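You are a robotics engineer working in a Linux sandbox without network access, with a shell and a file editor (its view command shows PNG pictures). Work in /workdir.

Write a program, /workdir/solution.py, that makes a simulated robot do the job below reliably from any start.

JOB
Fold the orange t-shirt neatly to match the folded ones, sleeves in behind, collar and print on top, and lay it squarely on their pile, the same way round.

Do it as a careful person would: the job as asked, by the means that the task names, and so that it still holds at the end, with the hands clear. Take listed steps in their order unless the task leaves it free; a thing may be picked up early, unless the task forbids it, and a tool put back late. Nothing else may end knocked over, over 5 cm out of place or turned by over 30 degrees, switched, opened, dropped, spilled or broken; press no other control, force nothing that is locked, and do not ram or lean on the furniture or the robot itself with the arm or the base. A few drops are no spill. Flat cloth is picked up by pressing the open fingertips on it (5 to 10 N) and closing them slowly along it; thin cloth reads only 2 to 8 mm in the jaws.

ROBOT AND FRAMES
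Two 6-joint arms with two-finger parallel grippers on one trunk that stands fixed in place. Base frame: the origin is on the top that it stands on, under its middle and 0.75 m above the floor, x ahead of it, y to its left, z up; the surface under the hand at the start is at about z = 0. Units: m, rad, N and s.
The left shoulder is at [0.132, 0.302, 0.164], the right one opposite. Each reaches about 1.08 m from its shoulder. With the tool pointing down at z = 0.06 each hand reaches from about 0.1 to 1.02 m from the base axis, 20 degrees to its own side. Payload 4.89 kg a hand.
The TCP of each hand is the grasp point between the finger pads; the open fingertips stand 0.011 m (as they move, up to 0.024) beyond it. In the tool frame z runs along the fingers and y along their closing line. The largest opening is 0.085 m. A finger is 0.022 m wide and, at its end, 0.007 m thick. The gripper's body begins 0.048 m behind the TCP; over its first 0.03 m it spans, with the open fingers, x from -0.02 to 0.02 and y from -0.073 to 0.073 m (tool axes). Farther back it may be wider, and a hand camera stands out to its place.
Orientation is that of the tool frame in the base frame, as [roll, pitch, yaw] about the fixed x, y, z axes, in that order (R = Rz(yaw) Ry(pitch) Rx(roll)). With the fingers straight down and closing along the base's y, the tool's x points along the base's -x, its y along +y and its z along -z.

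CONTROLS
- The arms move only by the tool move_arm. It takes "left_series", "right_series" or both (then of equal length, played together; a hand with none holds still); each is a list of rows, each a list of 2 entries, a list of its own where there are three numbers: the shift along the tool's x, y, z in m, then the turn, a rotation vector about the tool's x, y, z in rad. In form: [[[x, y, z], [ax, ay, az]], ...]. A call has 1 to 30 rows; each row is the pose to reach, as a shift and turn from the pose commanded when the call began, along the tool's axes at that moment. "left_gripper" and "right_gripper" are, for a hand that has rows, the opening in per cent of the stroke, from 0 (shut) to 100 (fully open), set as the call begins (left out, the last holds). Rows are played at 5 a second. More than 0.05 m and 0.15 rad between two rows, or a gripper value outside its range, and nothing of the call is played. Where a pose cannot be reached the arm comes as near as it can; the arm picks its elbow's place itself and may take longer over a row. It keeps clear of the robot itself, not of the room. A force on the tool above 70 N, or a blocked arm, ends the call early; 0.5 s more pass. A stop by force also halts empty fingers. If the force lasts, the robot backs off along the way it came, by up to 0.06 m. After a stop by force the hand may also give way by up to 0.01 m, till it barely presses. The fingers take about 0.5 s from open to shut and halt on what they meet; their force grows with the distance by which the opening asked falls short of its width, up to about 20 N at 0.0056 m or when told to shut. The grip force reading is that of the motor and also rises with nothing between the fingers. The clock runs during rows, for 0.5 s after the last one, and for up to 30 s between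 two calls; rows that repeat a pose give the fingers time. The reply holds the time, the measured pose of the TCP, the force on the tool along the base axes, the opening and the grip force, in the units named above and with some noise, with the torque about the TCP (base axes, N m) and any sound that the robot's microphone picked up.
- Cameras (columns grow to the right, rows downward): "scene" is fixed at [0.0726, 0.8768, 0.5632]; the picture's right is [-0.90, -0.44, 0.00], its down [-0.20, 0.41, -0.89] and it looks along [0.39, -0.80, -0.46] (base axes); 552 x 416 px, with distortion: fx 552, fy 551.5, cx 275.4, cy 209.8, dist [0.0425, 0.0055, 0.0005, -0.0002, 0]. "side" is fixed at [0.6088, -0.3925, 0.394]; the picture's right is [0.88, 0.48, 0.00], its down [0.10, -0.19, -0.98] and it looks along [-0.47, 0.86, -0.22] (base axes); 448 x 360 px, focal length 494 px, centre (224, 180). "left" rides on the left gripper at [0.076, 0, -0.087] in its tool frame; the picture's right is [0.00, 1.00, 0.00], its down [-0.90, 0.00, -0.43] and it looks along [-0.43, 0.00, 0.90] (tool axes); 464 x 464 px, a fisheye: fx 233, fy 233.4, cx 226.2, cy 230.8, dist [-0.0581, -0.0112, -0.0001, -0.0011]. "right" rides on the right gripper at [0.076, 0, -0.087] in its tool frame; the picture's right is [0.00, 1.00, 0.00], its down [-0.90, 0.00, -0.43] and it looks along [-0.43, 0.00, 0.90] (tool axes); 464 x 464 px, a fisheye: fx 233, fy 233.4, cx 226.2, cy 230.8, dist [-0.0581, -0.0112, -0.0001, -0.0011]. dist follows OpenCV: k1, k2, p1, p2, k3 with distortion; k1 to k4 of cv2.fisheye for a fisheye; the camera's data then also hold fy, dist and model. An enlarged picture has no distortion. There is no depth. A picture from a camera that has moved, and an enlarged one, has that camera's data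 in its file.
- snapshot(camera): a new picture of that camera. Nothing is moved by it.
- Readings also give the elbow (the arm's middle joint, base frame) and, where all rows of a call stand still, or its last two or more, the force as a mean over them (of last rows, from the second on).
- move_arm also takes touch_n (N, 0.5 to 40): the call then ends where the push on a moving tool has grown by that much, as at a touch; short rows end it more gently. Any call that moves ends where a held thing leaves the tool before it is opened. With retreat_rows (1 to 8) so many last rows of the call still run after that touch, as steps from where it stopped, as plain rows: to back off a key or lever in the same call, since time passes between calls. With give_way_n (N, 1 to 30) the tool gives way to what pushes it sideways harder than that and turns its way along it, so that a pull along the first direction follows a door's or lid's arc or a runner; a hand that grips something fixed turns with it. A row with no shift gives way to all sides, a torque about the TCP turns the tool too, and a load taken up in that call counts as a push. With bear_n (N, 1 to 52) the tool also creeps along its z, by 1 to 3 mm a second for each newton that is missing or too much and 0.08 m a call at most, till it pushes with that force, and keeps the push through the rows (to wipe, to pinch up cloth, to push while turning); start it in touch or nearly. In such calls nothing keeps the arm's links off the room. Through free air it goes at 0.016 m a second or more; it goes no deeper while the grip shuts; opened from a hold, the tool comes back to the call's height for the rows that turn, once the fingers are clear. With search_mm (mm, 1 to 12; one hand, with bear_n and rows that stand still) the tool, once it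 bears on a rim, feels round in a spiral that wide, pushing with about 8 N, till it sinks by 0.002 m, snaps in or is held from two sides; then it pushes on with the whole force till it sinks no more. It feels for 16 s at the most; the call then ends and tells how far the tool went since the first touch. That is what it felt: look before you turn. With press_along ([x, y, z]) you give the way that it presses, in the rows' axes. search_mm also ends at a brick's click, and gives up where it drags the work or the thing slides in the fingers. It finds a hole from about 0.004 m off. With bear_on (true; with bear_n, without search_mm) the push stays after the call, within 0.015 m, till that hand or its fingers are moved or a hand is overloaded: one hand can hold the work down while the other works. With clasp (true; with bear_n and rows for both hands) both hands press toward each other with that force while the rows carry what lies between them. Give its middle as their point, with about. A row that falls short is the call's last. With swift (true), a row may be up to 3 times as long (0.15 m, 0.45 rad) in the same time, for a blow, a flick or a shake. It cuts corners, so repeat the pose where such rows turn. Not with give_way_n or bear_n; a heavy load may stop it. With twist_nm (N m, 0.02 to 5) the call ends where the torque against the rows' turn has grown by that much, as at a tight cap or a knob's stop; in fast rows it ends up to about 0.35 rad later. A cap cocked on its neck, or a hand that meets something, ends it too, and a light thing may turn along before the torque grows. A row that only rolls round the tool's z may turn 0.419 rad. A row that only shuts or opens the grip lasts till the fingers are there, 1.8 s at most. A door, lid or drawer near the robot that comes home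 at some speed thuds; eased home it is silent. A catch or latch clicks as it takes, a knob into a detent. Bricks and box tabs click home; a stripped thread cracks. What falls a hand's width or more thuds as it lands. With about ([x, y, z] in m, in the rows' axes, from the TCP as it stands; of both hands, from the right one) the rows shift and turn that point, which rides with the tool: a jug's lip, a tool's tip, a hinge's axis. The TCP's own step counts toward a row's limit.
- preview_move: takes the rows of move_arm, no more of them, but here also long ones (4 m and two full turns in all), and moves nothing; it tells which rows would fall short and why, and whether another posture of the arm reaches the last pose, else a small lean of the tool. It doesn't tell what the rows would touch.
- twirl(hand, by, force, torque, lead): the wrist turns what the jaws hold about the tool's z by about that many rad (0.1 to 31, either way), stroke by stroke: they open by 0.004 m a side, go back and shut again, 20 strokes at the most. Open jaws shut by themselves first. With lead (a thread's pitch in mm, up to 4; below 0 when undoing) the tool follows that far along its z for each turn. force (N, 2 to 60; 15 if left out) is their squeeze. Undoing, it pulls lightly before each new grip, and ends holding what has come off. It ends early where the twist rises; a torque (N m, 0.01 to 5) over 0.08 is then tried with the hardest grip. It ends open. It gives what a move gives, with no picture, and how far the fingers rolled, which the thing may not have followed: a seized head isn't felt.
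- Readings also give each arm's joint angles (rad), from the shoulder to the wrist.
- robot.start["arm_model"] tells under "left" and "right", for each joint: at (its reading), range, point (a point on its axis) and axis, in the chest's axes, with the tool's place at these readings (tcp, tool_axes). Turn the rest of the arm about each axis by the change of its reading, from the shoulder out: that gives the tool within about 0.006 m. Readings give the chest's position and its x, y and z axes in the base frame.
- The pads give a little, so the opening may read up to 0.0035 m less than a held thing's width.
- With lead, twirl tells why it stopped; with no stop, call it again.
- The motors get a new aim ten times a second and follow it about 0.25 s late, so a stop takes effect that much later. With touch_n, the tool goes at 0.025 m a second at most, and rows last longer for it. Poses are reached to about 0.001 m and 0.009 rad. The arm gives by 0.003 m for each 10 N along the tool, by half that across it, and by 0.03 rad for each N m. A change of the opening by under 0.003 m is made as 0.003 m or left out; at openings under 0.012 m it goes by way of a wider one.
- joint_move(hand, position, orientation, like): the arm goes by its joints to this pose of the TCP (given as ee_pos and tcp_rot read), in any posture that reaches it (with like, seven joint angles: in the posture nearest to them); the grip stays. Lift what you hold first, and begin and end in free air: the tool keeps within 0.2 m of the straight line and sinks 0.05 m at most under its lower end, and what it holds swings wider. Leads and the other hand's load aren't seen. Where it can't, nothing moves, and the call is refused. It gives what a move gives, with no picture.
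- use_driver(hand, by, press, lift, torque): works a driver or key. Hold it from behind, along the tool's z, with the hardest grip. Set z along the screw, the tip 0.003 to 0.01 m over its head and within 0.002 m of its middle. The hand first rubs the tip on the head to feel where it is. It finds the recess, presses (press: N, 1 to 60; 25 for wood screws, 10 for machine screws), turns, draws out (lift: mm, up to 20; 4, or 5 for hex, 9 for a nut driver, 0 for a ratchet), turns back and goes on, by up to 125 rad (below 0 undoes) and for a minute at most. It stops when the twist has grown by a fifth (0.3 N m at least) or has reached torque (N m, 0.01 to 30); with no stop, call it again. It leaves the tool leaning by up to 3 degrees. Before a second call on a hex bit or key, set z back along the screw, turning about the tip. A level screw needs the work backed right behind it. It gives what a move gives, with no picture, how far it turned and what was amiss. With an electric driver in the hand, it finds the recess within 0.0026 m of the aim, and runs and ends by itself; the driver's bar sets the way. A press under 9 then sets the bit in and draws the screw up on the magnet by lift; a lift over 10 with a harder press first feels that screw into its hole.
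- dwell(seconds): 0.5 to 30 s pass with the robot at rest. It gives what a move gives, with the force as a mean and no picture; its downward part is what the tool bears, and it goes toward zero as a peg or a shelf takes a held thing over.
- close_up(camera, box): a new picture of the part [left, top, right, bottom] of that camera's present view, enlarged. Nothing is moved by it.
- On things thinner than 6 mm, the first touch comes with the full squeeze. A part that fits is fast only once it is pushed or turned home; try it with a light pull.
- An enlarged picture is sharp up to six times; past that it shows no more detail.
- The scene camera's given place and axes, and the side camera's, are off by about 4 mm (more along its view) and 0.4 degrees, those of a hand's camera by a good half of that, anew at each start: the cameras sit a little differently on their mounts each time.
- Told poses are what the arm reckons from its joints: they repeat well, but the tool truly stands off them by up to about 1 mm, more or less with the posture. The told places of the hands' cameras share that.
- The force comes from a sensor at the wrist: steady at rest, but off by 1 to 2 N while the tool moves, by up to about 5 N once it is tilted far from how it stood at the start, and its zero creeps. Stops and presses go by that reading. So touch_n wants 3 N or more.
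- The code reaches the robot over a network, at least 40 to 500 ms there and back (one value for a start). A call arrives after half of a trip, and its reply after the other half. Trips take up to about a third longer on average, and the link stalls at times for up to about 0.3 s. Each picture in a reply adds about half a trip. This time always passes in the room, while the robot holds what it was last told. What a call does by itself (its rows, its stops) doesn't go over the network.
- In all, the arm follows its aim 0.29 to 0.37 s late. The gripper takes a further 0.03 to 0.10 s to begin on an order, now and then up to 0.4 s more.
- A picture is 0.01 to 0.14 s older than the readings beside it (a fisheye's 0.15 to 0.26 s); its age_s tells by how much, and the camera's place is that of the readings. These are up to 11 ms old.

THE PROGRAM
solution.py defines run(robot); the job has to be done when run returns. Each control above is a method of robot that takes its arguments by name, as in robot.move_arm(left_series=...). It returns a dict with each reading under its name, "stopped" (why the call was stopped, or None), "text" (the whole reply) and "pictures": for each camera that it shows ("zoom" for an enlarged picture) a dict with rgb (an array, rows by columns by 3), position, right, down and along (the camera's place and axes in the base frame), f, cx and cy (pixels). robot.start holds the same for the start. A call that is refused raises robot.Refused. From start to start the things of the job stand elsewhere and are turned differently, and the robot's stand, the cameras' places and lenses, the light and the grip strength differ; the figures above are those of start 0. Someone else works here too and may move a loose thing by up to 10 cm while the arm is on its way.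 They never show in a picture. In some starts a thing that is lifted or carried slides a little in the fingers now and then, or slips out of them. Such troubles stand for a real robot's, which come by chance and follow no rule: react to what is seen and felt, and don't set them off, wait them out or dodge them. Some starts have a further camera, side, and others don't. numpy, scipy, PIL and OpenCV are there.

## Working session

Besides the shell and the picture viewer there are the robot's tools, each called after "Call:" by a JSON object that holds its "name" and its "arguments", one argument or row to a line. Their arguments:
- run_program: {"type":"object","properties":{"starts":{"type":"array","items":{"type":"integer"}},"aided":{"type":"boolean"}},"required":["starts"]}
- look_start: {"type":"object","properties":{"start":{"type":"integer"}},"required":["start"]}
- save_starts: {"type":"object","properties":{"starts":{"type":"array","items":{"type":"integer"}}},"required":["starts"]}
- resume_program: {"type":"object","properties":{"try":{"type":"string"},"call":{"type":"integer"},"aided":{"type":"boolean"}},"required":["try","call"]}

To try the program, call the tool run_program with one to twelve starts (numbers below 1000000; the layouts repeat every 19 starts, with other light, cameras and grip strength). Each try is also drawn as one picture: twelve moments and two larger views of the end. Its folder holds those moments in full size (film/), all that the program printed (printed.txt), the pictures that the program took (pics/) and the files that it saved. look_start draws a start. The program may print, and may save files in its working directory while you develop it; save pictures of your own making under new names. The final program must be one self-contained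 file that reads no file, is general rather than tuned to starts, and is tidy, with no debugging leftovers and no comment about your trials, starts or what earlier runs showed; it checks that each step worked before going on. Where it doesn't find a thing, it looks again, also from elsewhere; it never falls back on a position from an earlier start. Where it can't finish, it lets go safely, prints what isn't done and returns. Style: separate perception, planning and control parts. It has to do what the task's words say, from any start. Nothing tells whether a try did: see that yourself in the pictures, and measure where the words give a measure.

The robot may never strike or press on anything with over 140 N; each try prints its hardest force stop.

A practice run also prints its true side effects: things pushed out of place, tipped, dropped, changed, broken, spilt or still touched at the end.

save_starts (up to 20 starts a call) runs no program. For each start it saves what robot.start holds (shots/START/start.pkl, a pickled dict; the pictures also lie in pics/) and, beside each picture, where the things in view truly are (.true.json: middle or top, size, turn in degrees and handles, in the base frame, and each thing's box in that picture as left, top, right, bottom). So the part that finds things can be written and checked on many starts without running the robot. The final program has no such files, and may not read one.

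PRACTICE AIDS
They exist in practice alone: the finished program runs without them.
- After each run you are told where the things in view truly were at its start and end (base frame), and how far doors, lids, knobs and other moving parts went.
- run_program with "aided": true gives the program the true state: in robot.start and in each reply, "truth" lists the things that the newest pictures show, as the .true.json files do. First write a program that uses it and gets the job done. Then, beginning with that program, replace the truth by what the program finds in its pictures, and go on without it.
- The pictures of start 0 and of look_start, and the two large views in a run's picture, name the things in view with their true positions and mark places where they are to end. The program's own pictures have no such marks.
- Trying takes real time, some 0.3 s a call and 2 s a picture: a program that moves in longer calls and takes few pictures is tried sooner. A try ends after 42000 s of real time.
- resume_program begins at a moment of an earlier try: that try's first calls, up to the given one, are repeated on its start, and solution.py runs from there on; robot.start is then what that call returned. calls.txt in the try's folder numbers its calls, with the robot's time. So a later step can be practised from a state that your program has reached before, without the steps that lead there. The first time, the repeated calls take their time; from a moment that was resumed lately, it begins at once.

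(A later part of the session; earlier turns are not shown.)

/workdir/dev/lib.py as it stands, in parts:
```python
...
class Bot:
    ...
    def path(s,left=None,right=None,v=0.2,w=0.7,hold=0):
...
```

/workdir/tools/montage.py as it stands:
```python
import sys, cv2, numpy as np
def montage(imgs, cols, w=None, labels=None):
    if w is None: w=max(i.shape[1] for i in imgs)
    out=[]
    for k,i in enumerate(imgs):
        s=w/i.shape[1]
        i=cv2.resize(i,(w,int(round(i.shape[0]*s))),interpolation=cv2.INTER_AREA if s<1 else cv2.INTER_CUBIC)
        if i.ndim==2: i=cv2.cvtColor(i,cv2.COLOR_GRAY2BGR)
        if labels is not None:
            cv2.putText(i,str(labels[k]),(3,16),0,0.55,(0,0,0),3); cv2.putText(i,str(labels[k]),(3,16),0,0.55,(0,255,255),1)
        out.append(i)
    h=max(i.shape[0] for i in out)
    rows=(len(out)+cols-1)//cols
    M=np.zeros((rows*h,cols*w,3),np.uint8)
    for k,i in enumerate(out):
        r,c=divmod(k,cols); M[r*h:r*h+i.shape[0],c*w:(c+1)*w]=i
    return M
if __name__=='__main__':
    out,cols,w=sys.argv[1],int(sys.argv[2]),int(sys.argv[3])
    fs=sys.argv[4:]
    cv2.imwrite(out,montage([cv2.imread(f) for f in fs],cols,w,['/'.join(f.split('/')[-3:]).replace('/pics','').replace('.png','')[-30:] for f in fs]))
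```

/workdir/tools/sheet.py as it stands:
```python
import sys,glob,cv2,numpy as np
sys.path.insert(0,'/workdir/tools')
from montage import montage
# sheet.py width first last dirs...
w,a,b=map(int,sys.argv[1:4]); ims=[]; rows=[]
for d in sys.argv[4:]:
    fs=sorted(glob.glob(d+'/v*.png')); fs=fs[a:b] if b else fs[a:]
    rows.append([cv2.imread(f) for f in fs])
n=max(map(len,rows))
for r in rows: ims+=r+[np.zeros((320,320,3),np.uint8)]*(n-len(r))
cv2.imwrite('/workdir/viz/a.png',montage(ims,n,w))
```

View /workdir/viz/a.png

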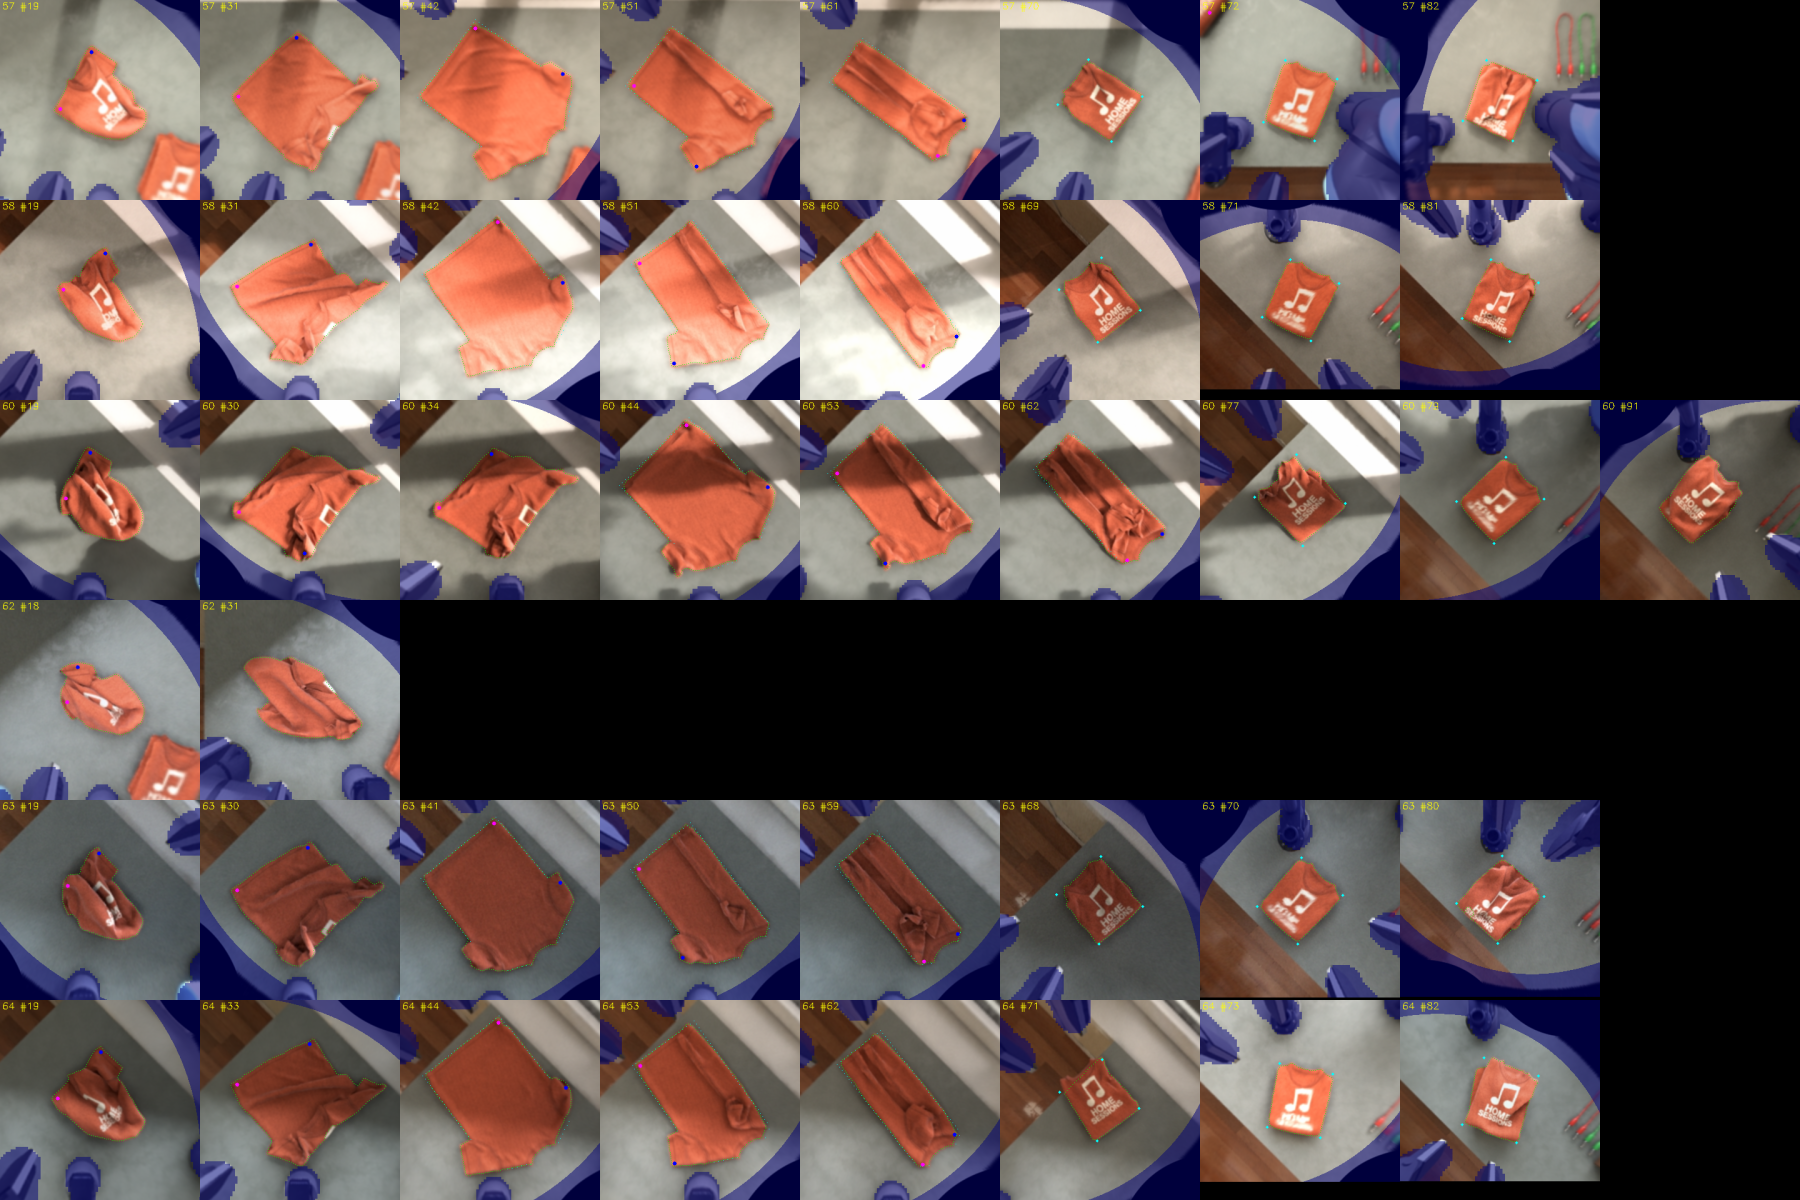

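```bash
cd /workdir; python tools/sheet.py 200 2 11 runs/018_start{65,69,70,72,73,74}; cp viz/a.png viz/b.png; ls runs/018_start57/film; python - <<'E'
import cv2,glob,sys
sys.path.insert(0,'tools')
from montage import montage
ims=[]
for s in (57,58,63,64,65):
    fs=sorted(glob.glob('runs/018_start%d/v*.png'%s))
    ims+=[cv2.imread(f)[70:250,70:250] for f in fs[-3:]]
cv2.imwrite('viz/a.png',montage(ims[0::3]+ims[1::3]+ims[2::3],5,360))
E
```

```text
00_0s.png
01_11s.png
02_30s.png
03_42s.png
04_55s.png
05_67s.png
06_85s.png
07_100s.png
08_114s.png
09_134s.png
10_161s.png
11_179s.png
```

View /workdir/viz/b.png

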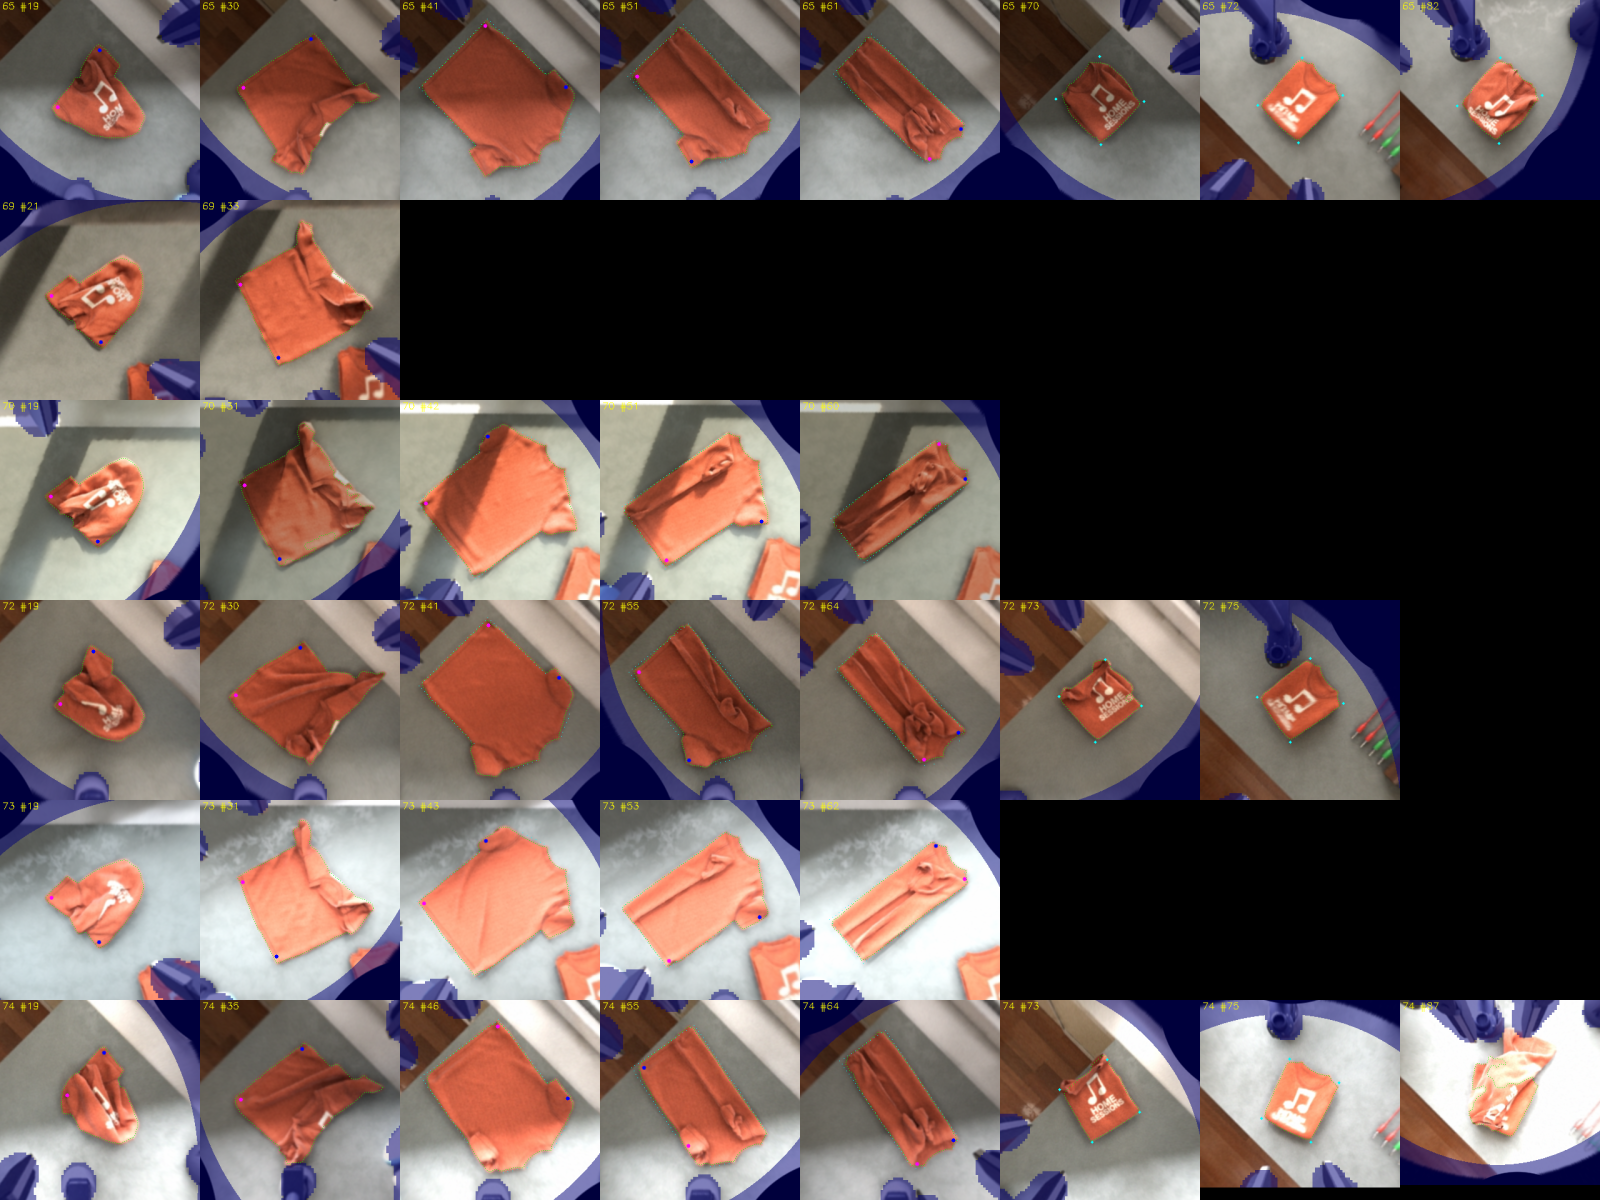

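View /workdir/viz/a.png

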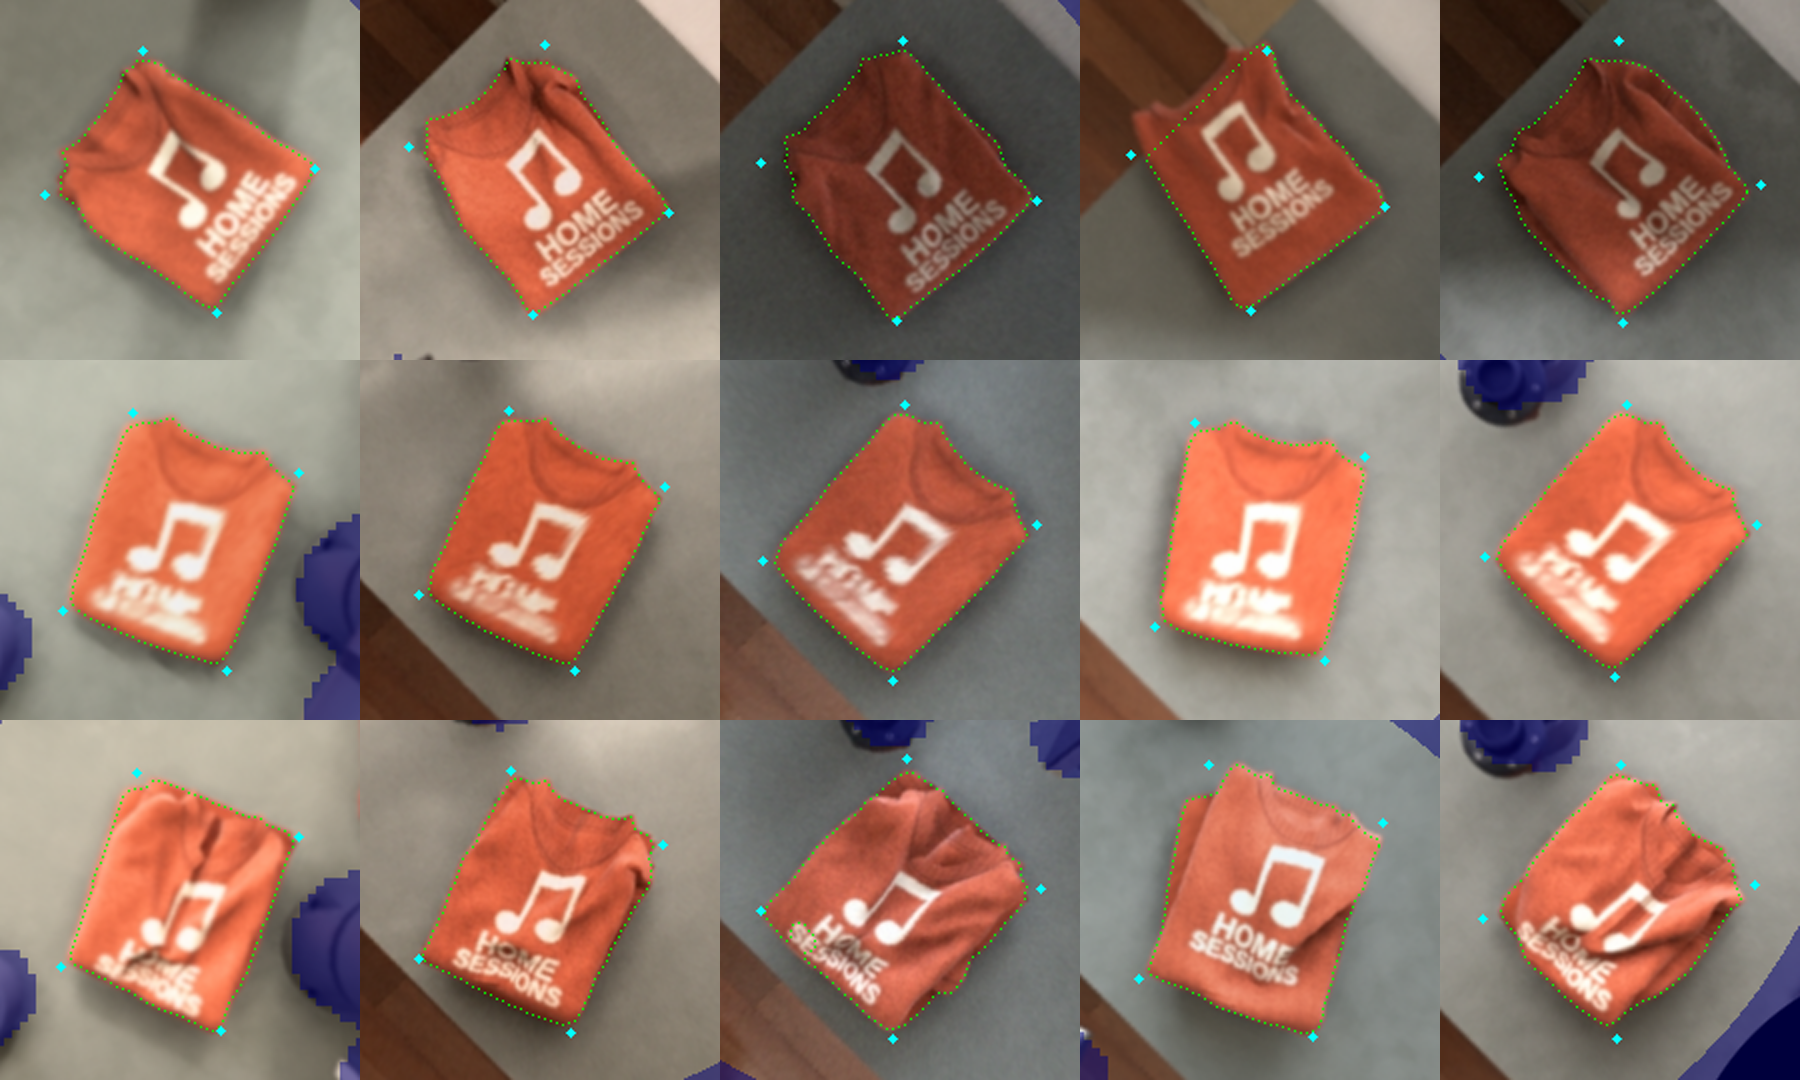

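```bash
cd /workdir; ls; cat src/0_head.py; cat src/1_perception.py
```

```text
build.sh
dev
pics
runs
shots
solution.py
src
start0
tools
viz
"""Fold the orange t-shirt like the folded ones and lay it on their pile.

The shirt is drawn out of its heap, spread face down in a free lane of the table, folded in from both sides
and then in half, and drawn by its fold onto the pile. Every step starts from a new picture.

A hand's pose is (x, y, z, yaw, lean x, lean y). At yaw 0 the fingers close along y and the camera rides on
the -x side. The lean is how far the wrist is tipped away from above the fingertips, in rad.
"""

import contextlib
import itertools
from dataclasses import dataclass

import cv2
import numpy as np
from scipy import ndimage, optimize
from scipy.spatial.transform import Rotation


class Trouble(Exception):
    """A step did not work out; the message says what is amiss."""


class Moved(Trouble):
    """The cloth no longer lies where it was seen."""


# ======================================================================================================
# Geometry of the robot and the shirt
# ======================================================================================================

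UP = np.array([0.0, 0.0, 1.0])
FINGERS_DOWN = np.diag([-1.0, 1.0, -1.0])
QUARTER = np.pi / 2

HANDS = ("left", "right")
OTHER = {"left": "right", "right": "left"}
SIDE = {"left": 1.0, "right": -1.0}
SHOULDER = {hand: np.array([0.06, 0.42 * SIDE[hand], 0.164]) for hand in HANDS}
UPPER_ARM, FOREARM, WRIST_OFFSET, WRIST_LINK, TOOL_LENGTH = 0.425, 0.392, 0.134, 0.1, 0.242
STROKE = 0.085
CAMERA_PLACE = np.array([0.076, 0.0, -0.087])
CAMERA_AXIS = np.array([-0.43, 0.0, 0.903])

# Radius and number of the balls that stand for each link, from the arm's foot to its wrist.
LINKS = ((0.072, 3), (0.06, 4), (0.052, 9), (0.06, 4), (0.042, 9), (0.042, 4), (0.042, 3), (0.042, 4))
# Balls for the gripper and its camera: x, y, z in the tool frame, how y follows the opening, and radius.
GRIPPER = np.array(
    [[0.0, side * y, z, side * follow, radius] for side in (-1, 1) for y, z, follow, radius in
     ((0.004, 0.006, 0.5, 0.014), (0.006, -0.014, 0.5, 0.016), (0.016, -0.04, 0.43, 0.019),
      (0.036, -0.066, 0.17, 0.022), (0.015, -0.08, 0.0, 0.03))]
    + [[0.04, 0.0, -0.11, 0.0, 0.022], [0.078, 0.0, -0.097, 0.0, 0.026]])
BALL_RADII = np.concatenate([np.full(count, radius) for radius, count in LINKS] + [GRIPPER[:, 4]])
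NEAR_BALLS, ARM_BALLS, WRIST_BALLS = slice(0, 16), slice(7, None), slice(29, None)

# The post between the arms, its foot and its bracket, as capsules: two ends and a radius.
POST = (((-0.007, 0.0, 0.1), (-0.217, 0.0, 1.0), 0.018),
        ((0.0, 0.0, 0.0), (0.0, 0.0, 0.025), 0.052),
        ((0.052, 0.0, 0.095), (-0.03, 0.0, 0.095), 0.028),
        ((-0.06, 0.0, 0.1), (-0.068, 0.0, 0.1), 0.034))

# The window stands this far beyond the table's edge, and its handle within these heights.
WINDOW_SETBACK, HANDLE_SETBACK, HANDLE_HEIGHTS = 0.133, 0.1, (0.3, 0.46)

# Half of the flat shirt's outline without the sleeves: along from the hem, and across from the middle.
HEM_HALF, BODY_LENGTH, ARMPIT = 0.155, 0.435, 0.255
BODY_SIDE = ((0.0, HEM_HALF), (ARMPIT, 0.16))
SHOULDER_LINE = ((0.435, 0.055), (0.403, 0.125))
SLEEVE_MIDDLE, SLEEVE_END = 0.315, 0.215
FOLD_LINE = 0.088
# Heights at which the outlines show.
FLAT_LEVEL, PACKET_LEVEL, HEAP_LEVEL, PILE_LEVEL, STACKED_LEVEL = 0.004, 0.012, 0.04, 0.032, 0.05


def unit(angle):
    return np.stack([np.cos(angle), np.sin(angle)], axis=-1)


def heading(vector):
    return np.arctan2(vector[..., 1], vector[..., 0])


def length(vector):
    return np.linalg.norm(vector, axis=-1)


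def wrap(angle):
    return (angle + np.pi) % (2 * np.pi) - np.pi


def turned(points, angle):
    points = np.asarray(points, float)
    return points[..., :1] * unit(angle) + points[..., 1:] * unit(angle + QUARTER)


def shortfall(value, wanted):
    return np.maximum(wanted - value, 0.0)


@dataclass
class Frame:
    """A place and a direction on the table; its coordinates run along that direction and to its left."""

    origin: np.ndarray
    angle: float

    def to_base(self, local):
        return self.origin + turned(local, self.angle)

    def to_local(self, points):
        return turned(points - self.origin, -self.angle)

    def pose(self, along, across, z, yaw=0.0, lean=(0.0, 0.0)):
        return np.array([*self.to_base((along, across)), z, self.angle + yaw, *turned(lean, self.angle)])


@dataclass
class Packet:
    """A folded shirt: its frame lies in its middle and points to its collar."""

    frame: Frame
    size: np.ndarray

    def corners(self, grow=0.0):
        return self.frame.to_base(np.array([(1, 1), (-1, 1), (-1, -1), (1, -1)]) * (self.size / 2 + grow))


def tool_axes(poses):
    """Rotation matrices of the tool for poses of any leading shape."""
    flat = poses.reshape(-1, 6)
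    zero = np.zeros(len(flat))
    lean = Rotation.from_rotvec(np.stack([-flat[:, 5], flat[:, 4], zero], axis=-1))
    yaw = Rotation.from_rotvec(np.stack([zero, zero, flat[:, 3]], axis=-1))
    return ((lean * yaw).as_matrix() @ FINGERS_DOWN).reshape(poses.shape[:-1] + (3, 3))


def fingertip_reach(opening, lean):
    """How far the lowest edge of the fingertips lies under the TCP."""
    beyond = np.sqrt(0.057 ** 2 - (opening / 2 - 0.005) ** 2) - 0.033
    return beyond * np.cos(lean) + 0.011 * np.sin(lean)


def arm_balls(hand, poses, opening=0.045):
    """Centres of the balls that stand for an arm at these poses, and how far it is from its joints' limits."""
    side, shoulder = SIDE[hand], SHOULDER[hand]
    tcp, axes = poses[..., :3], tool_axes(poses)
    fingers = axes[..., 2]
    wrist = tcp - TOOL_LENGTH * fingers
    span = length((wrist - shoulder)[..., :2])
    swing = heading(wrist - shoulder) + side * np.arcsin(WRIST_OFFSET / np.maximum(span, WRIST_OFFSET))
    out = np.stack([np.cos(swing), np.sin(swing), 0 * swing], axis=-1)
    inward = side * np.cross(out, UP)

    def raised(angle):
        return np.cos(angle)[..., None] * out + np.sin(angle)[..., None] * UP

    knuckle = wrist - WRIST_LINK * raised(np.arctan2((fingers * out).sum(-1), -fingers[..., 2]))
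    ahead, above = ((knuckle - shoulder) * out).sum(-1), knuckle[..., 2] - shoulder[2]
    reach = np.hypot(ahead, above)
    bend = np.clip((UPPER_ARM ** 2 + reach ** 2 - FOREARM ** 2) / (2 * UPPER_ARM * reach), -1, 1)
    elbow = shoulder + UPPER_ARM * raised(np.arctan2(above, ahead) + np.arccos(bend))
    forearm_end, shoulder = knuckle - WRIST_OFFSET * inward, shoulder + 0 * out
    ends = ((shoulder - 0.13 * UP, shoulder + 0.01 * UP), (shoulder, shoulder + 0.15 * inward),
            (shoulder + 0.138 * inward, elbow + 0.138 * inward), (elbow + 0.15 * inward, elbow),
            (elbow + 0.007 * inward, forearm_end + 0.007 * inward), (forearm_end - 0.01 * inward, knuckle),
            (1.15 * knuckle - 0.15 * wrist, wrist), (wrist - 0.015 * fingers, tcp - 0.11 * fingers))
    links = [np.linspace(first, last, count, axis=-2) for (first, last), (_, count) in zip(ends, LINKS)]
    gripper = GRIPPER[:, :3] + opening * np.outer(GRIPPER[:, 3], (0, 1, 0))
    gripper = tcp[..., None, :] + gripper @ np.swapaxes(axes, -1, -2)
    roll = np.abs(swing - poses[..., 3])
    slack = np.min([0.83 - reach, reach - 0.11, span - 0.13, 0.15 * (3.05 - roll)], axis=0)
    return np.concatenate(links + [gripper], axis=-2), slack


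def post_gap(points):
    gaps = []
    for first, last, radius in POST:
        axis, offset = np.subtract(last, first), points - first
        along = np.clip(offset @ axis / (axis @ axis), 0, 1)
        gaps.append(length(offset - along[..., None] * axis) - radius)
    return np.min(gaps, axis=0)


def ball_gap(centres, part, other_centres, other_part):
    """The least gap between a part of one arm's balls and a part of another's."""
    a, b = centres[..., part, :].astype(np.float32), other_centres[..., other_part, :].astype(np.float32)
    squares = (a * a).sum(-1)[..., None] + (b * b).sum(-1)[..., None, :] - 2 * a @ np.swapaxes(b, -1, -2)
    radii = (BALL_RADII[part, None] + BALL_RADII[other_part]).astype(np.float32)
    return (np.sqrt(np.maximum(squares, 0)) - radii).min(axis=(-1, -2))


# ======================================================================================================
# Perception
# ======================================================================================================

CELL, MAP_CORNER, MAP_CELLS = 0.002, np.array([-0.55, -0.6]), 700
MAP = MAP_CORNER + CELL * np.dstack(np.meshgrid(np.arange(MAP_CELLS), np.arange(MAP_CELLS)))
FIELD_OF_VIEW = 1.03
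POST_BALLS = np.concatenate([np.linspace((*first, radius), (*last, radius), count)
                             for (first, last, radius), count in zip(POST, (50, 1, 5, 1))])


def sample(image, points):
    """The values of a map at these places."""
    cells = (points - MAP_CORNER) / CELL
    return ndimage.map_coordinates(image, [cells[..., 1], cells[..., 0]], order=1, mode="nearest")


def morph(mask, operation, radius):
    kernel = cv2.getStructuringElement(cv2.MORPH_ELLIPSE, (2 * round(radius / CELL) + 1,) * 2)
    return cv2.morphologyEx(mask.astype(np.uint8), operation, kernel).astype(bool)


def distance_from(mask):
    """A map of the distance from a region, negative inside it."""
    outside, inside = (cv2.distanceTransform(part.astype(np.uint8), cv2.DIST_L2, 5) for part in (~mask, mask))
    return CELL * np.where(mask, 0.5 - inside, outside - 0.5)


def box_distance(local, size):
    excess = np.abs(local) - size / 2
    return length(np.maximum(excess, 0)) + np.minimum(excess.max(-1), 0)


def hidden(camera, points, balls, radii):
    """Which points lie behind a ball as the camera sees them."""
    rays, offsets = points - camera[..., None, :], balls - camera[..., None, :]
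    along = (rays / length(rays)[..., None]) @ np.swapaxes(offsets, -1, -2)
    tangent = (offsets ** 2).sum(-1) - radii ** 2
    return (along > np.sqrt(np.where(tangent > 0, tangent, np.inf))[..., None, :]).any(-1)


class View:
    """A hand camera's picture, redrawn from straight above as a map of a level plane."""

    def __init__(self, picture, arms, height):
        camera = np.asarray(picture["position"])
        self.backdrop = camera[:2] + (MAP - camera[:2]) * camera[2] / (camera[2] - height)
        points = np.dstack([MAP, np.full(MAP.shape[:2], height)])
        axes = np.array([picture["right"], picture["down"], picture["along"]])
        x, y, z = np.moveaxis((points - camera) @ axes.T, -1, 0)
        radius = np.hypot(x, y) + 1e-9
        angle = np.arctan2(radius, z)
        scale = angle * np.polyval([*picture["dist"][::-1], 1.0], angle ** 2) / radius
        column, row = picture["cx"] + picture["f"] * scale * x, picture["cy"] + picture["fy"] * scale * y
        rgb = cv2.GaussianBlur(picture["rgb"].astype(np.float32), (0, 0), 0.7)
        self.rgb = cv2.remap(rgb, column.astype(np.float32), row.astype(np.float32), cv2.INTER_LINEAR)
        self.redness = (self.rgb[..., 0] - self.rgb[..., 1]) / (self.rgb[..., 0] + self.rgb[..., 1] + 10)

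        balls = np.concatenate([*arms, POST_BALLS[:, :3]])
        radii = 1.08 * np.concatenate([BALL_RADII, BALL_RADII, POST_BALLS[:, 3]])
        covered = hidden(camera, points[2::4, 2::4].reshape(-1, 3), balls, radii).reshape(MAP_CELLS // 4, -1)
        in_picture = (np.minimum(column, row) > 0) & (column < rgb.shape[1] - 1) & (row < rgb.shape[0] - 1)
        self.seen = (angle < FIELD_OF_VIEW) & in_picture & ~covered.repeat(4, 0).repeat(4, 1)


class Table:
    """The table's edges, each as (outward direction, distance from the origin, whether a sill adjoins it)."""

    def __init__(self, edges):
        self.edges = edges

    def inside(self, points, sill=0.0):
        depths = [edge + sill * has_sill - points @ outward for outward, edge, has_sill in self.edges]
        return np.min(depths + [np.ones(points.shape[:-1])], axis=0)

    def window_gap(self, points):
        low, high = HANDLE_HEIGHTS
        off_handle = np.maximum(low - points[..., 2], points[..., 2] - high)
        setback = np.interp(off_handle, (0.0, 0.06), (HANDLE_SETBACK, WINDOW_SETBACK))
        gaps = [edge + setback - points[..., :2] @ outward for outward, edge, has_sill in self.edges if has_sill]
        return np.min(gaps + [np.ones(points.shape[:-1])], axis=0)


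def table_direction(views):
    """The direction of the longest straight line on which the table's grey gives way to the floor's brown."""
    places, normals = [], []
    for view in views:
        floor = cv2.GaussianBlur(np.clip(view.redness, 0.05, 0.18), (0, 0), 2.5)
        slope = np.dstack(np.gradient(floor)[::-1])
        edge = (length(slope) > 0.012) & morph(view.seen, cv2.MORPH_ERODE, 0.012)
        places.append(MAP[edge])
        normals.append(heading(slope[edge]))
    places, normals = np.concatenate(places), np.concatenate(normals)

    def support(angle):
        offsets = places[np.abs(wrap(normals - angle)) < 0.2] @ unit(angle)
        return (np.histogram(offsets, np.arange(0.0, 1.0, 0.004))[0].astype(float) ** 2).sum()

    return max(np.radians(np.arange(0, 360, 0.5)), key=support)


def find_edge(views, angle):
    """The nearest long, straight edge of the table in this direction, or None. The floor is redder than the
    table; the sill is brighter and less green, which tells its edge from that of a patch of sunlight."""
    distances, across = np.arange(0.06, 0.95, CELL), np.arange(-0.8, 0.8, 0.005)
    points = turned(np.dstack(np.meshgrid(distances, across)), angle)
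    on_map = (np.abs(points - MAP.mean((0, 1))) < CELL * MAP_CELLS / 2).all(-1)
    floor, sill = False, False
    for view in views:
        red, green, blue = np.log(cv2.GaussianBlur(view.rgb, (0, 0), 1.5) + 6).transpose(2, 0, 1)
        values = np.array([sample(image, points) for image in (view.redness, green, green - (red + blue) / 2)])
        seen = on_map & (sample(view.seen.astype(np.float32), points) > 0.99)
        usable = np.roll(seen, -4, -1) & np.roll(seen & (values[0] < 0.09), 4, -1)
        steps = usable * (np.roll(values, -4, -1) - np.roll(values, 4, -1))
        redder, brighter, greener = ndimage.uniform_filter1d(steps, 16, axis=1)
        floor = floor | (usable & (redder > 0.07) & (brighter < 0))
        sill = sill | (usable & (brighter > 0.15) & (greener < -0.008))
    floor, sill = (ndimage.grey_opening(ndimage.grey_closing(votes, (9, 1)), (40, 1), mode="constant").sum(0)
                   for votes in (floor, sill))
    support = np.maximum(floor, sill)
    if support.max() < 64:
        return None
    first = np.argmax(support >= 64)
    near = slice(max(first - 4, 0), first + 12)
    weight = np.maximum(support[near] - 0.5 * support[near].max(), 0)
    return unit(angle), np.average(distances[near], weights=weight), bool(sill[near].max() > floor[near].max())


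def find_table(views):
    direction = table_direction(views)
    edges = [find_edge(views, direction + quarter * QUARTER) for quarter in range(4)]
    return Table([edge for edge in edges if edge is not None])


class Cloth:
    """One connected piece of orange cloth in a view, with the white print that shows on it."""

    def __init__(self, contour, orange, view):
        self.mask = cv2.fillPoly(np.zeros(orange.shape, np.uint8), [contour], 1).astype(bool)
        self.seen = view.seen
        self.outline = MAP_CORNER + CELL * contour[:, 0]
        self.centre = MAP[self.mask].mean(0)
        self.area = self.mask.sum() * CELL ** 2
        self.span = 2 * CELL * cv2.minEnclosingCircle(contour)[1]
        self.unseen = 1 - view.seen[morph(self.mask, cv2.MORPH_DILATE, 0.006) & ~self.mask].mean()
        self.white = MAP[morph(self.mask, cv2.MORPH_ERODE, 0.006) & ~orange & view.seen]
        self.shows_print = len(self.white) * CELL ** 2 > 0.0015

    def farthest(self, angle):
        return self.outline[np.argmax(self.outline @ unit(angle))]

    def surroundings(self, margin):
        return np.array([self.farthest(angle) + margin * unit(angle) for angle in np.arange(16) * np.pi / 8])


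def redder_than_table(view, table):
    grey = view.redness[view.seen & (table.inside(view.backdrop) > 0) & (view.redness < 0.12)]
    return view.redness - (np.median(grey) if len(grey) else 0.0)


def orange_in(view, table):
    """Where the view shows orange on the table or its sill. Sunlight bleaches the cloth, so bright places
    need less redness."""
    on_top, on_top_or_sill = (view.seen & (table.inside(view.backdrop, sill) > 0.004) for sill in (0.0, 0.1))
    needed = np.interp(view.rgb[..., 0], (228, 252), (0.19, 0.07))
    needed = np.where(on_top, needed, np.maximum(needed, 0.14))
    return on_top_or_sill & (redder_than_table(view, table) > needed)


def solid(orange, view):
    """The orange with the glare on it, without its print's gaps and without thin things."""
    red = view.rgb[..., 0]
    glare = ndimage.label((red > max(235, 0.96 * red.max())) & ~orange)[0]
    mask = orange | ((glare > 0) & ~np.isin(glare, glare[distance_from(orange) > 0.06]))
    return morph(morph(mask, cv2.MORPH_CLOSE, 0.008), cv2.MORPH_OPEN, 0.004)


def find_cloths(view, table, without=None):
    orange = orange_in(view, table)
    mask = solid(orange, view)
    if without is not None:
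        mask &= box_distance(without.frame.to_local(MAP), without.size) > 0.01
    contours = cv2.findContours(mask.astype(np.uint8), cv2.RETR_EXTERNAL, cv2.CHAIN_APPROX_NONE)[0]
    return [Cloth(contour, orange, view) for contour in contours if cv2.contourArea(contour) * CELL ** 2 > 0.012]


def find_clutter(views, table, cloths):
    """A map of the red and green things on the table other than the cloths."""
    clutter = np.zeros(MAP.shape[:2], bool)
    for view in views:
        red_or_green = np.abs(redder_than_table(view, table)) > 0.1
        clutter |= red_or_green & morph(view.seen, cv2.MORPH_ERODE, 0.02) & (table.inside(MAP) > 0.03)
    for cloth in cloths:
        clutter &= distance_from(cloth.mask) > 0.04
    return clutter


def has_moved(cloth, view, table, place):
    """Whether the cloth's edge around a place is no longer where it was."""
    around = view.seen & cloth.seen & (length(MAP - place) < 0.07)
    changed = around & (solid(orange_in(view, table), view) != cloth.mask)
    return morph(changed, cv2.MORPH_OPEN, 0.012).any()


def fit_packet(cloth):
    """The rectangle that a folded shirt makes, or None. Its print lies toward the end away from the collar."""
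    (x, y), size, degrees = cv2.minAreaRect((1000 * cloth.outline).astype(np.float32))
    guess = [x / 1000, y / 1000, np.radians(degrees) + QUARTER * (size[1] > size[0]), max(size) / 1000, min(size) / 1000]
    fit = optimize.least_squares(lambda box: box_distance(Frame(box[:2], box[2]).to_local(cloth.outline), box[3:]),
                                 guess, loss="soft_l1", f_scale=0.002)
    frame, size = Frame(fit.x[:2], fit.x[2]), fit.x[3:]
    if not cloth.shows_print or np.median(np.abs(fit.fun)) > 0.004 or np.abs(size - (0.225, 0.185)).max() > 0.04:
        return None
    backward = frame.to_local(cloth.white.mean(0))[0] > 0
    return Packet(Frame(frame.origin, wrap(frame.angle + np.pi * backward)), size)


def find_cuff(heap):
    """The middle of a heap, and the direction in which a cuff sticks out of its bulk."""
    bulk = morph(heap.mask, cv2.MORPH_OPEN, 0.056)
    if not bulk.any():
        return heap.centre, 0.0
    middle, beyond = MAP[bulk].mean(0), np.maximum(distance_from(bulk)[heap.mask], 0)
    directions = heading(MAP[heap.mask] - middle)
    angles = np.radians(np.arange(0, 360, 2))
    weights = [beyond @ np.exp(-(wrap(directions - angle) / 0.35) ** 2) for angle in angles]
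    return middle, angles[np.argmax(weights)]


def shirt_outline(folded):
    """Points on the outline of the shirt without its sleeves, with the given sides (+1, -1) folded in."""
    points = []
    for side in (1, -1):
        lines = [((0.0, 0.0), (0.0, HEM_HALF)), BODY_SIDE, SHOULDER_LINE]
        if side in folded:
            lines = [((0.0, 0.0), (0.0, FOLD_LINE)), ((0.0, FOLD_LINE), (0.4, FOLD_LINE)), (SHOULDER_LINE[0], (0.42, 0.08))]
        points += [np.linspace(a, b, round(length(np.subtract(b, a)) / 0.012)) * (1, side) for a, b in lines]
    return np.concatenate(points)


def fit_shirt(cloth, guess=None, folded=()):
    """The frame of the spread shirt, from its hem toward its collar, and how far the outline is off at worst."""
    distance, outline = distance_from(cloth.mask), shirt_outline(folded)
    angles = np.radians(np.arange(0, 360, 20)) if guess is None else [guess.angle]
    starts = [[*(cloth.centre - 0.225 * unit(angle)), angle] for angle in angles]
    starts += [] if guess is None else [[*guess.origin, guess.angle]]
    fits = [optimize.least_squares(lambda pose: sample(distance, Frame(pose[:2], pose[2]).to_base(outline)), start,
                                   loss="soft_l1", f_scale=0.004, x_scale=(1, 1, 5), diff_step=1e-4) for start in starts]
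    best = min(fits, key=lambda fit: fit.cost)
    return Frame(best.x[:2], wrap(best.x[2])), np.percentile(np.abs(best.fun), 96)


def find_hem(cloth):
    """The two ends of a straight edge that is as long as the hem and square to its sides, or None.
    Seen from that edge into the cloth, the left end comes first."""
    if cloth.area < 0.068:
        return None
    run = np.concatenate([[0], np.cumsum(length(np.diff(cloth.outline, axis=0)))])
    outline = np.stack([np.interp(np.arange(0, run[-1], 0.004), run, axis) for axis in cloth.outline.T], axis=-1)
    if cv2.contourArea(outline.astype(np.float32), oriented=True) < 0:
        outline = outline[::-1]
    turn = wrap(heading(np.roll(outline, -12, 0) - outline) - heading(outline - np.roll(outline, 12, 0)))
    corners = np.flatnonzero((turn == ndimage.maximum_filter1d(turn, 25, mode="wrap")) & (turn > 0.85))
    best, least = None, 0.075
    for first, last in zip(corners, np.roll(corners, -1)):
        chord = outline[last] - outline[first]
        frame = Frame(outline[first] + chord / 2, heading(chord) + QUARTER)
        local, count = frame.to_local(np.roll(outline, -first, 0)), (last - first) % len(outline)
        sides = local.take([-15, -30, count + 15, count + 30], axis=0, mode="wrap")
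        square = np.array([(0.06, 1), (0.12, 1), (0.06, -1), (0.12, -1)]) * (1, length(chord) / 2)
        misfit = 0.6 * abs(length(chord) - 2 * HEM_HALF) + np.abs(local[:count + 1, 0]).max() + length(sides - square).mean()
        if misfit < least:
            best, least = outline[[first, last]], misfit
    return best


def side_edges(cloth, frame, side):
    """The hem's corner and the sleeve's end on one side of the spread shirt, in its frame."""
    outline = frame.to_local(cloth.outline)
    corner = outline[np.argmax(outline @ (-1, side))] + (0.012, 0.0)
    sleeve = outline[np.abs(outline[:, 0] - SLEEVE_MIDDLE) < 0.025]
    return [corner, sleeve[np.argmax(side * sleeve[:, 1])]]


def overhangs(cloth, frame, side):
    """Where cloth sticks out beyond the fold line of one side: at most one place on each half, in its frame."""
    outline = frame.to_local(cloth.outline)
    beyond = outline[side * outline[:, 1] > FOLD_LINE + 0.018]
    if not len(beyond):
        return []
    farthest = beyond[np.argmax(side * beyond[:, 1])]
    others = beyond[np.abs(beyond[:, 0] - farthest[0]) > 0.2]
    return [farthest] + ([others[np.argmax(side * others[:, 1])]] if len(others) else [])


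def shoulder_edges(cloth, frame):
    """The upper edge of the narrow-folded shirt on both sides of its collar, in its frame."""
    outline = frame.to_local(cloth.outline)
    return [(outline[np.abs(outline[:, 1] - across) < 0.004, 0].max(initial=0.38), across)
            for across in (FOLD_LINE - 0.018, 0.018 - FOLD_LINE)]
```

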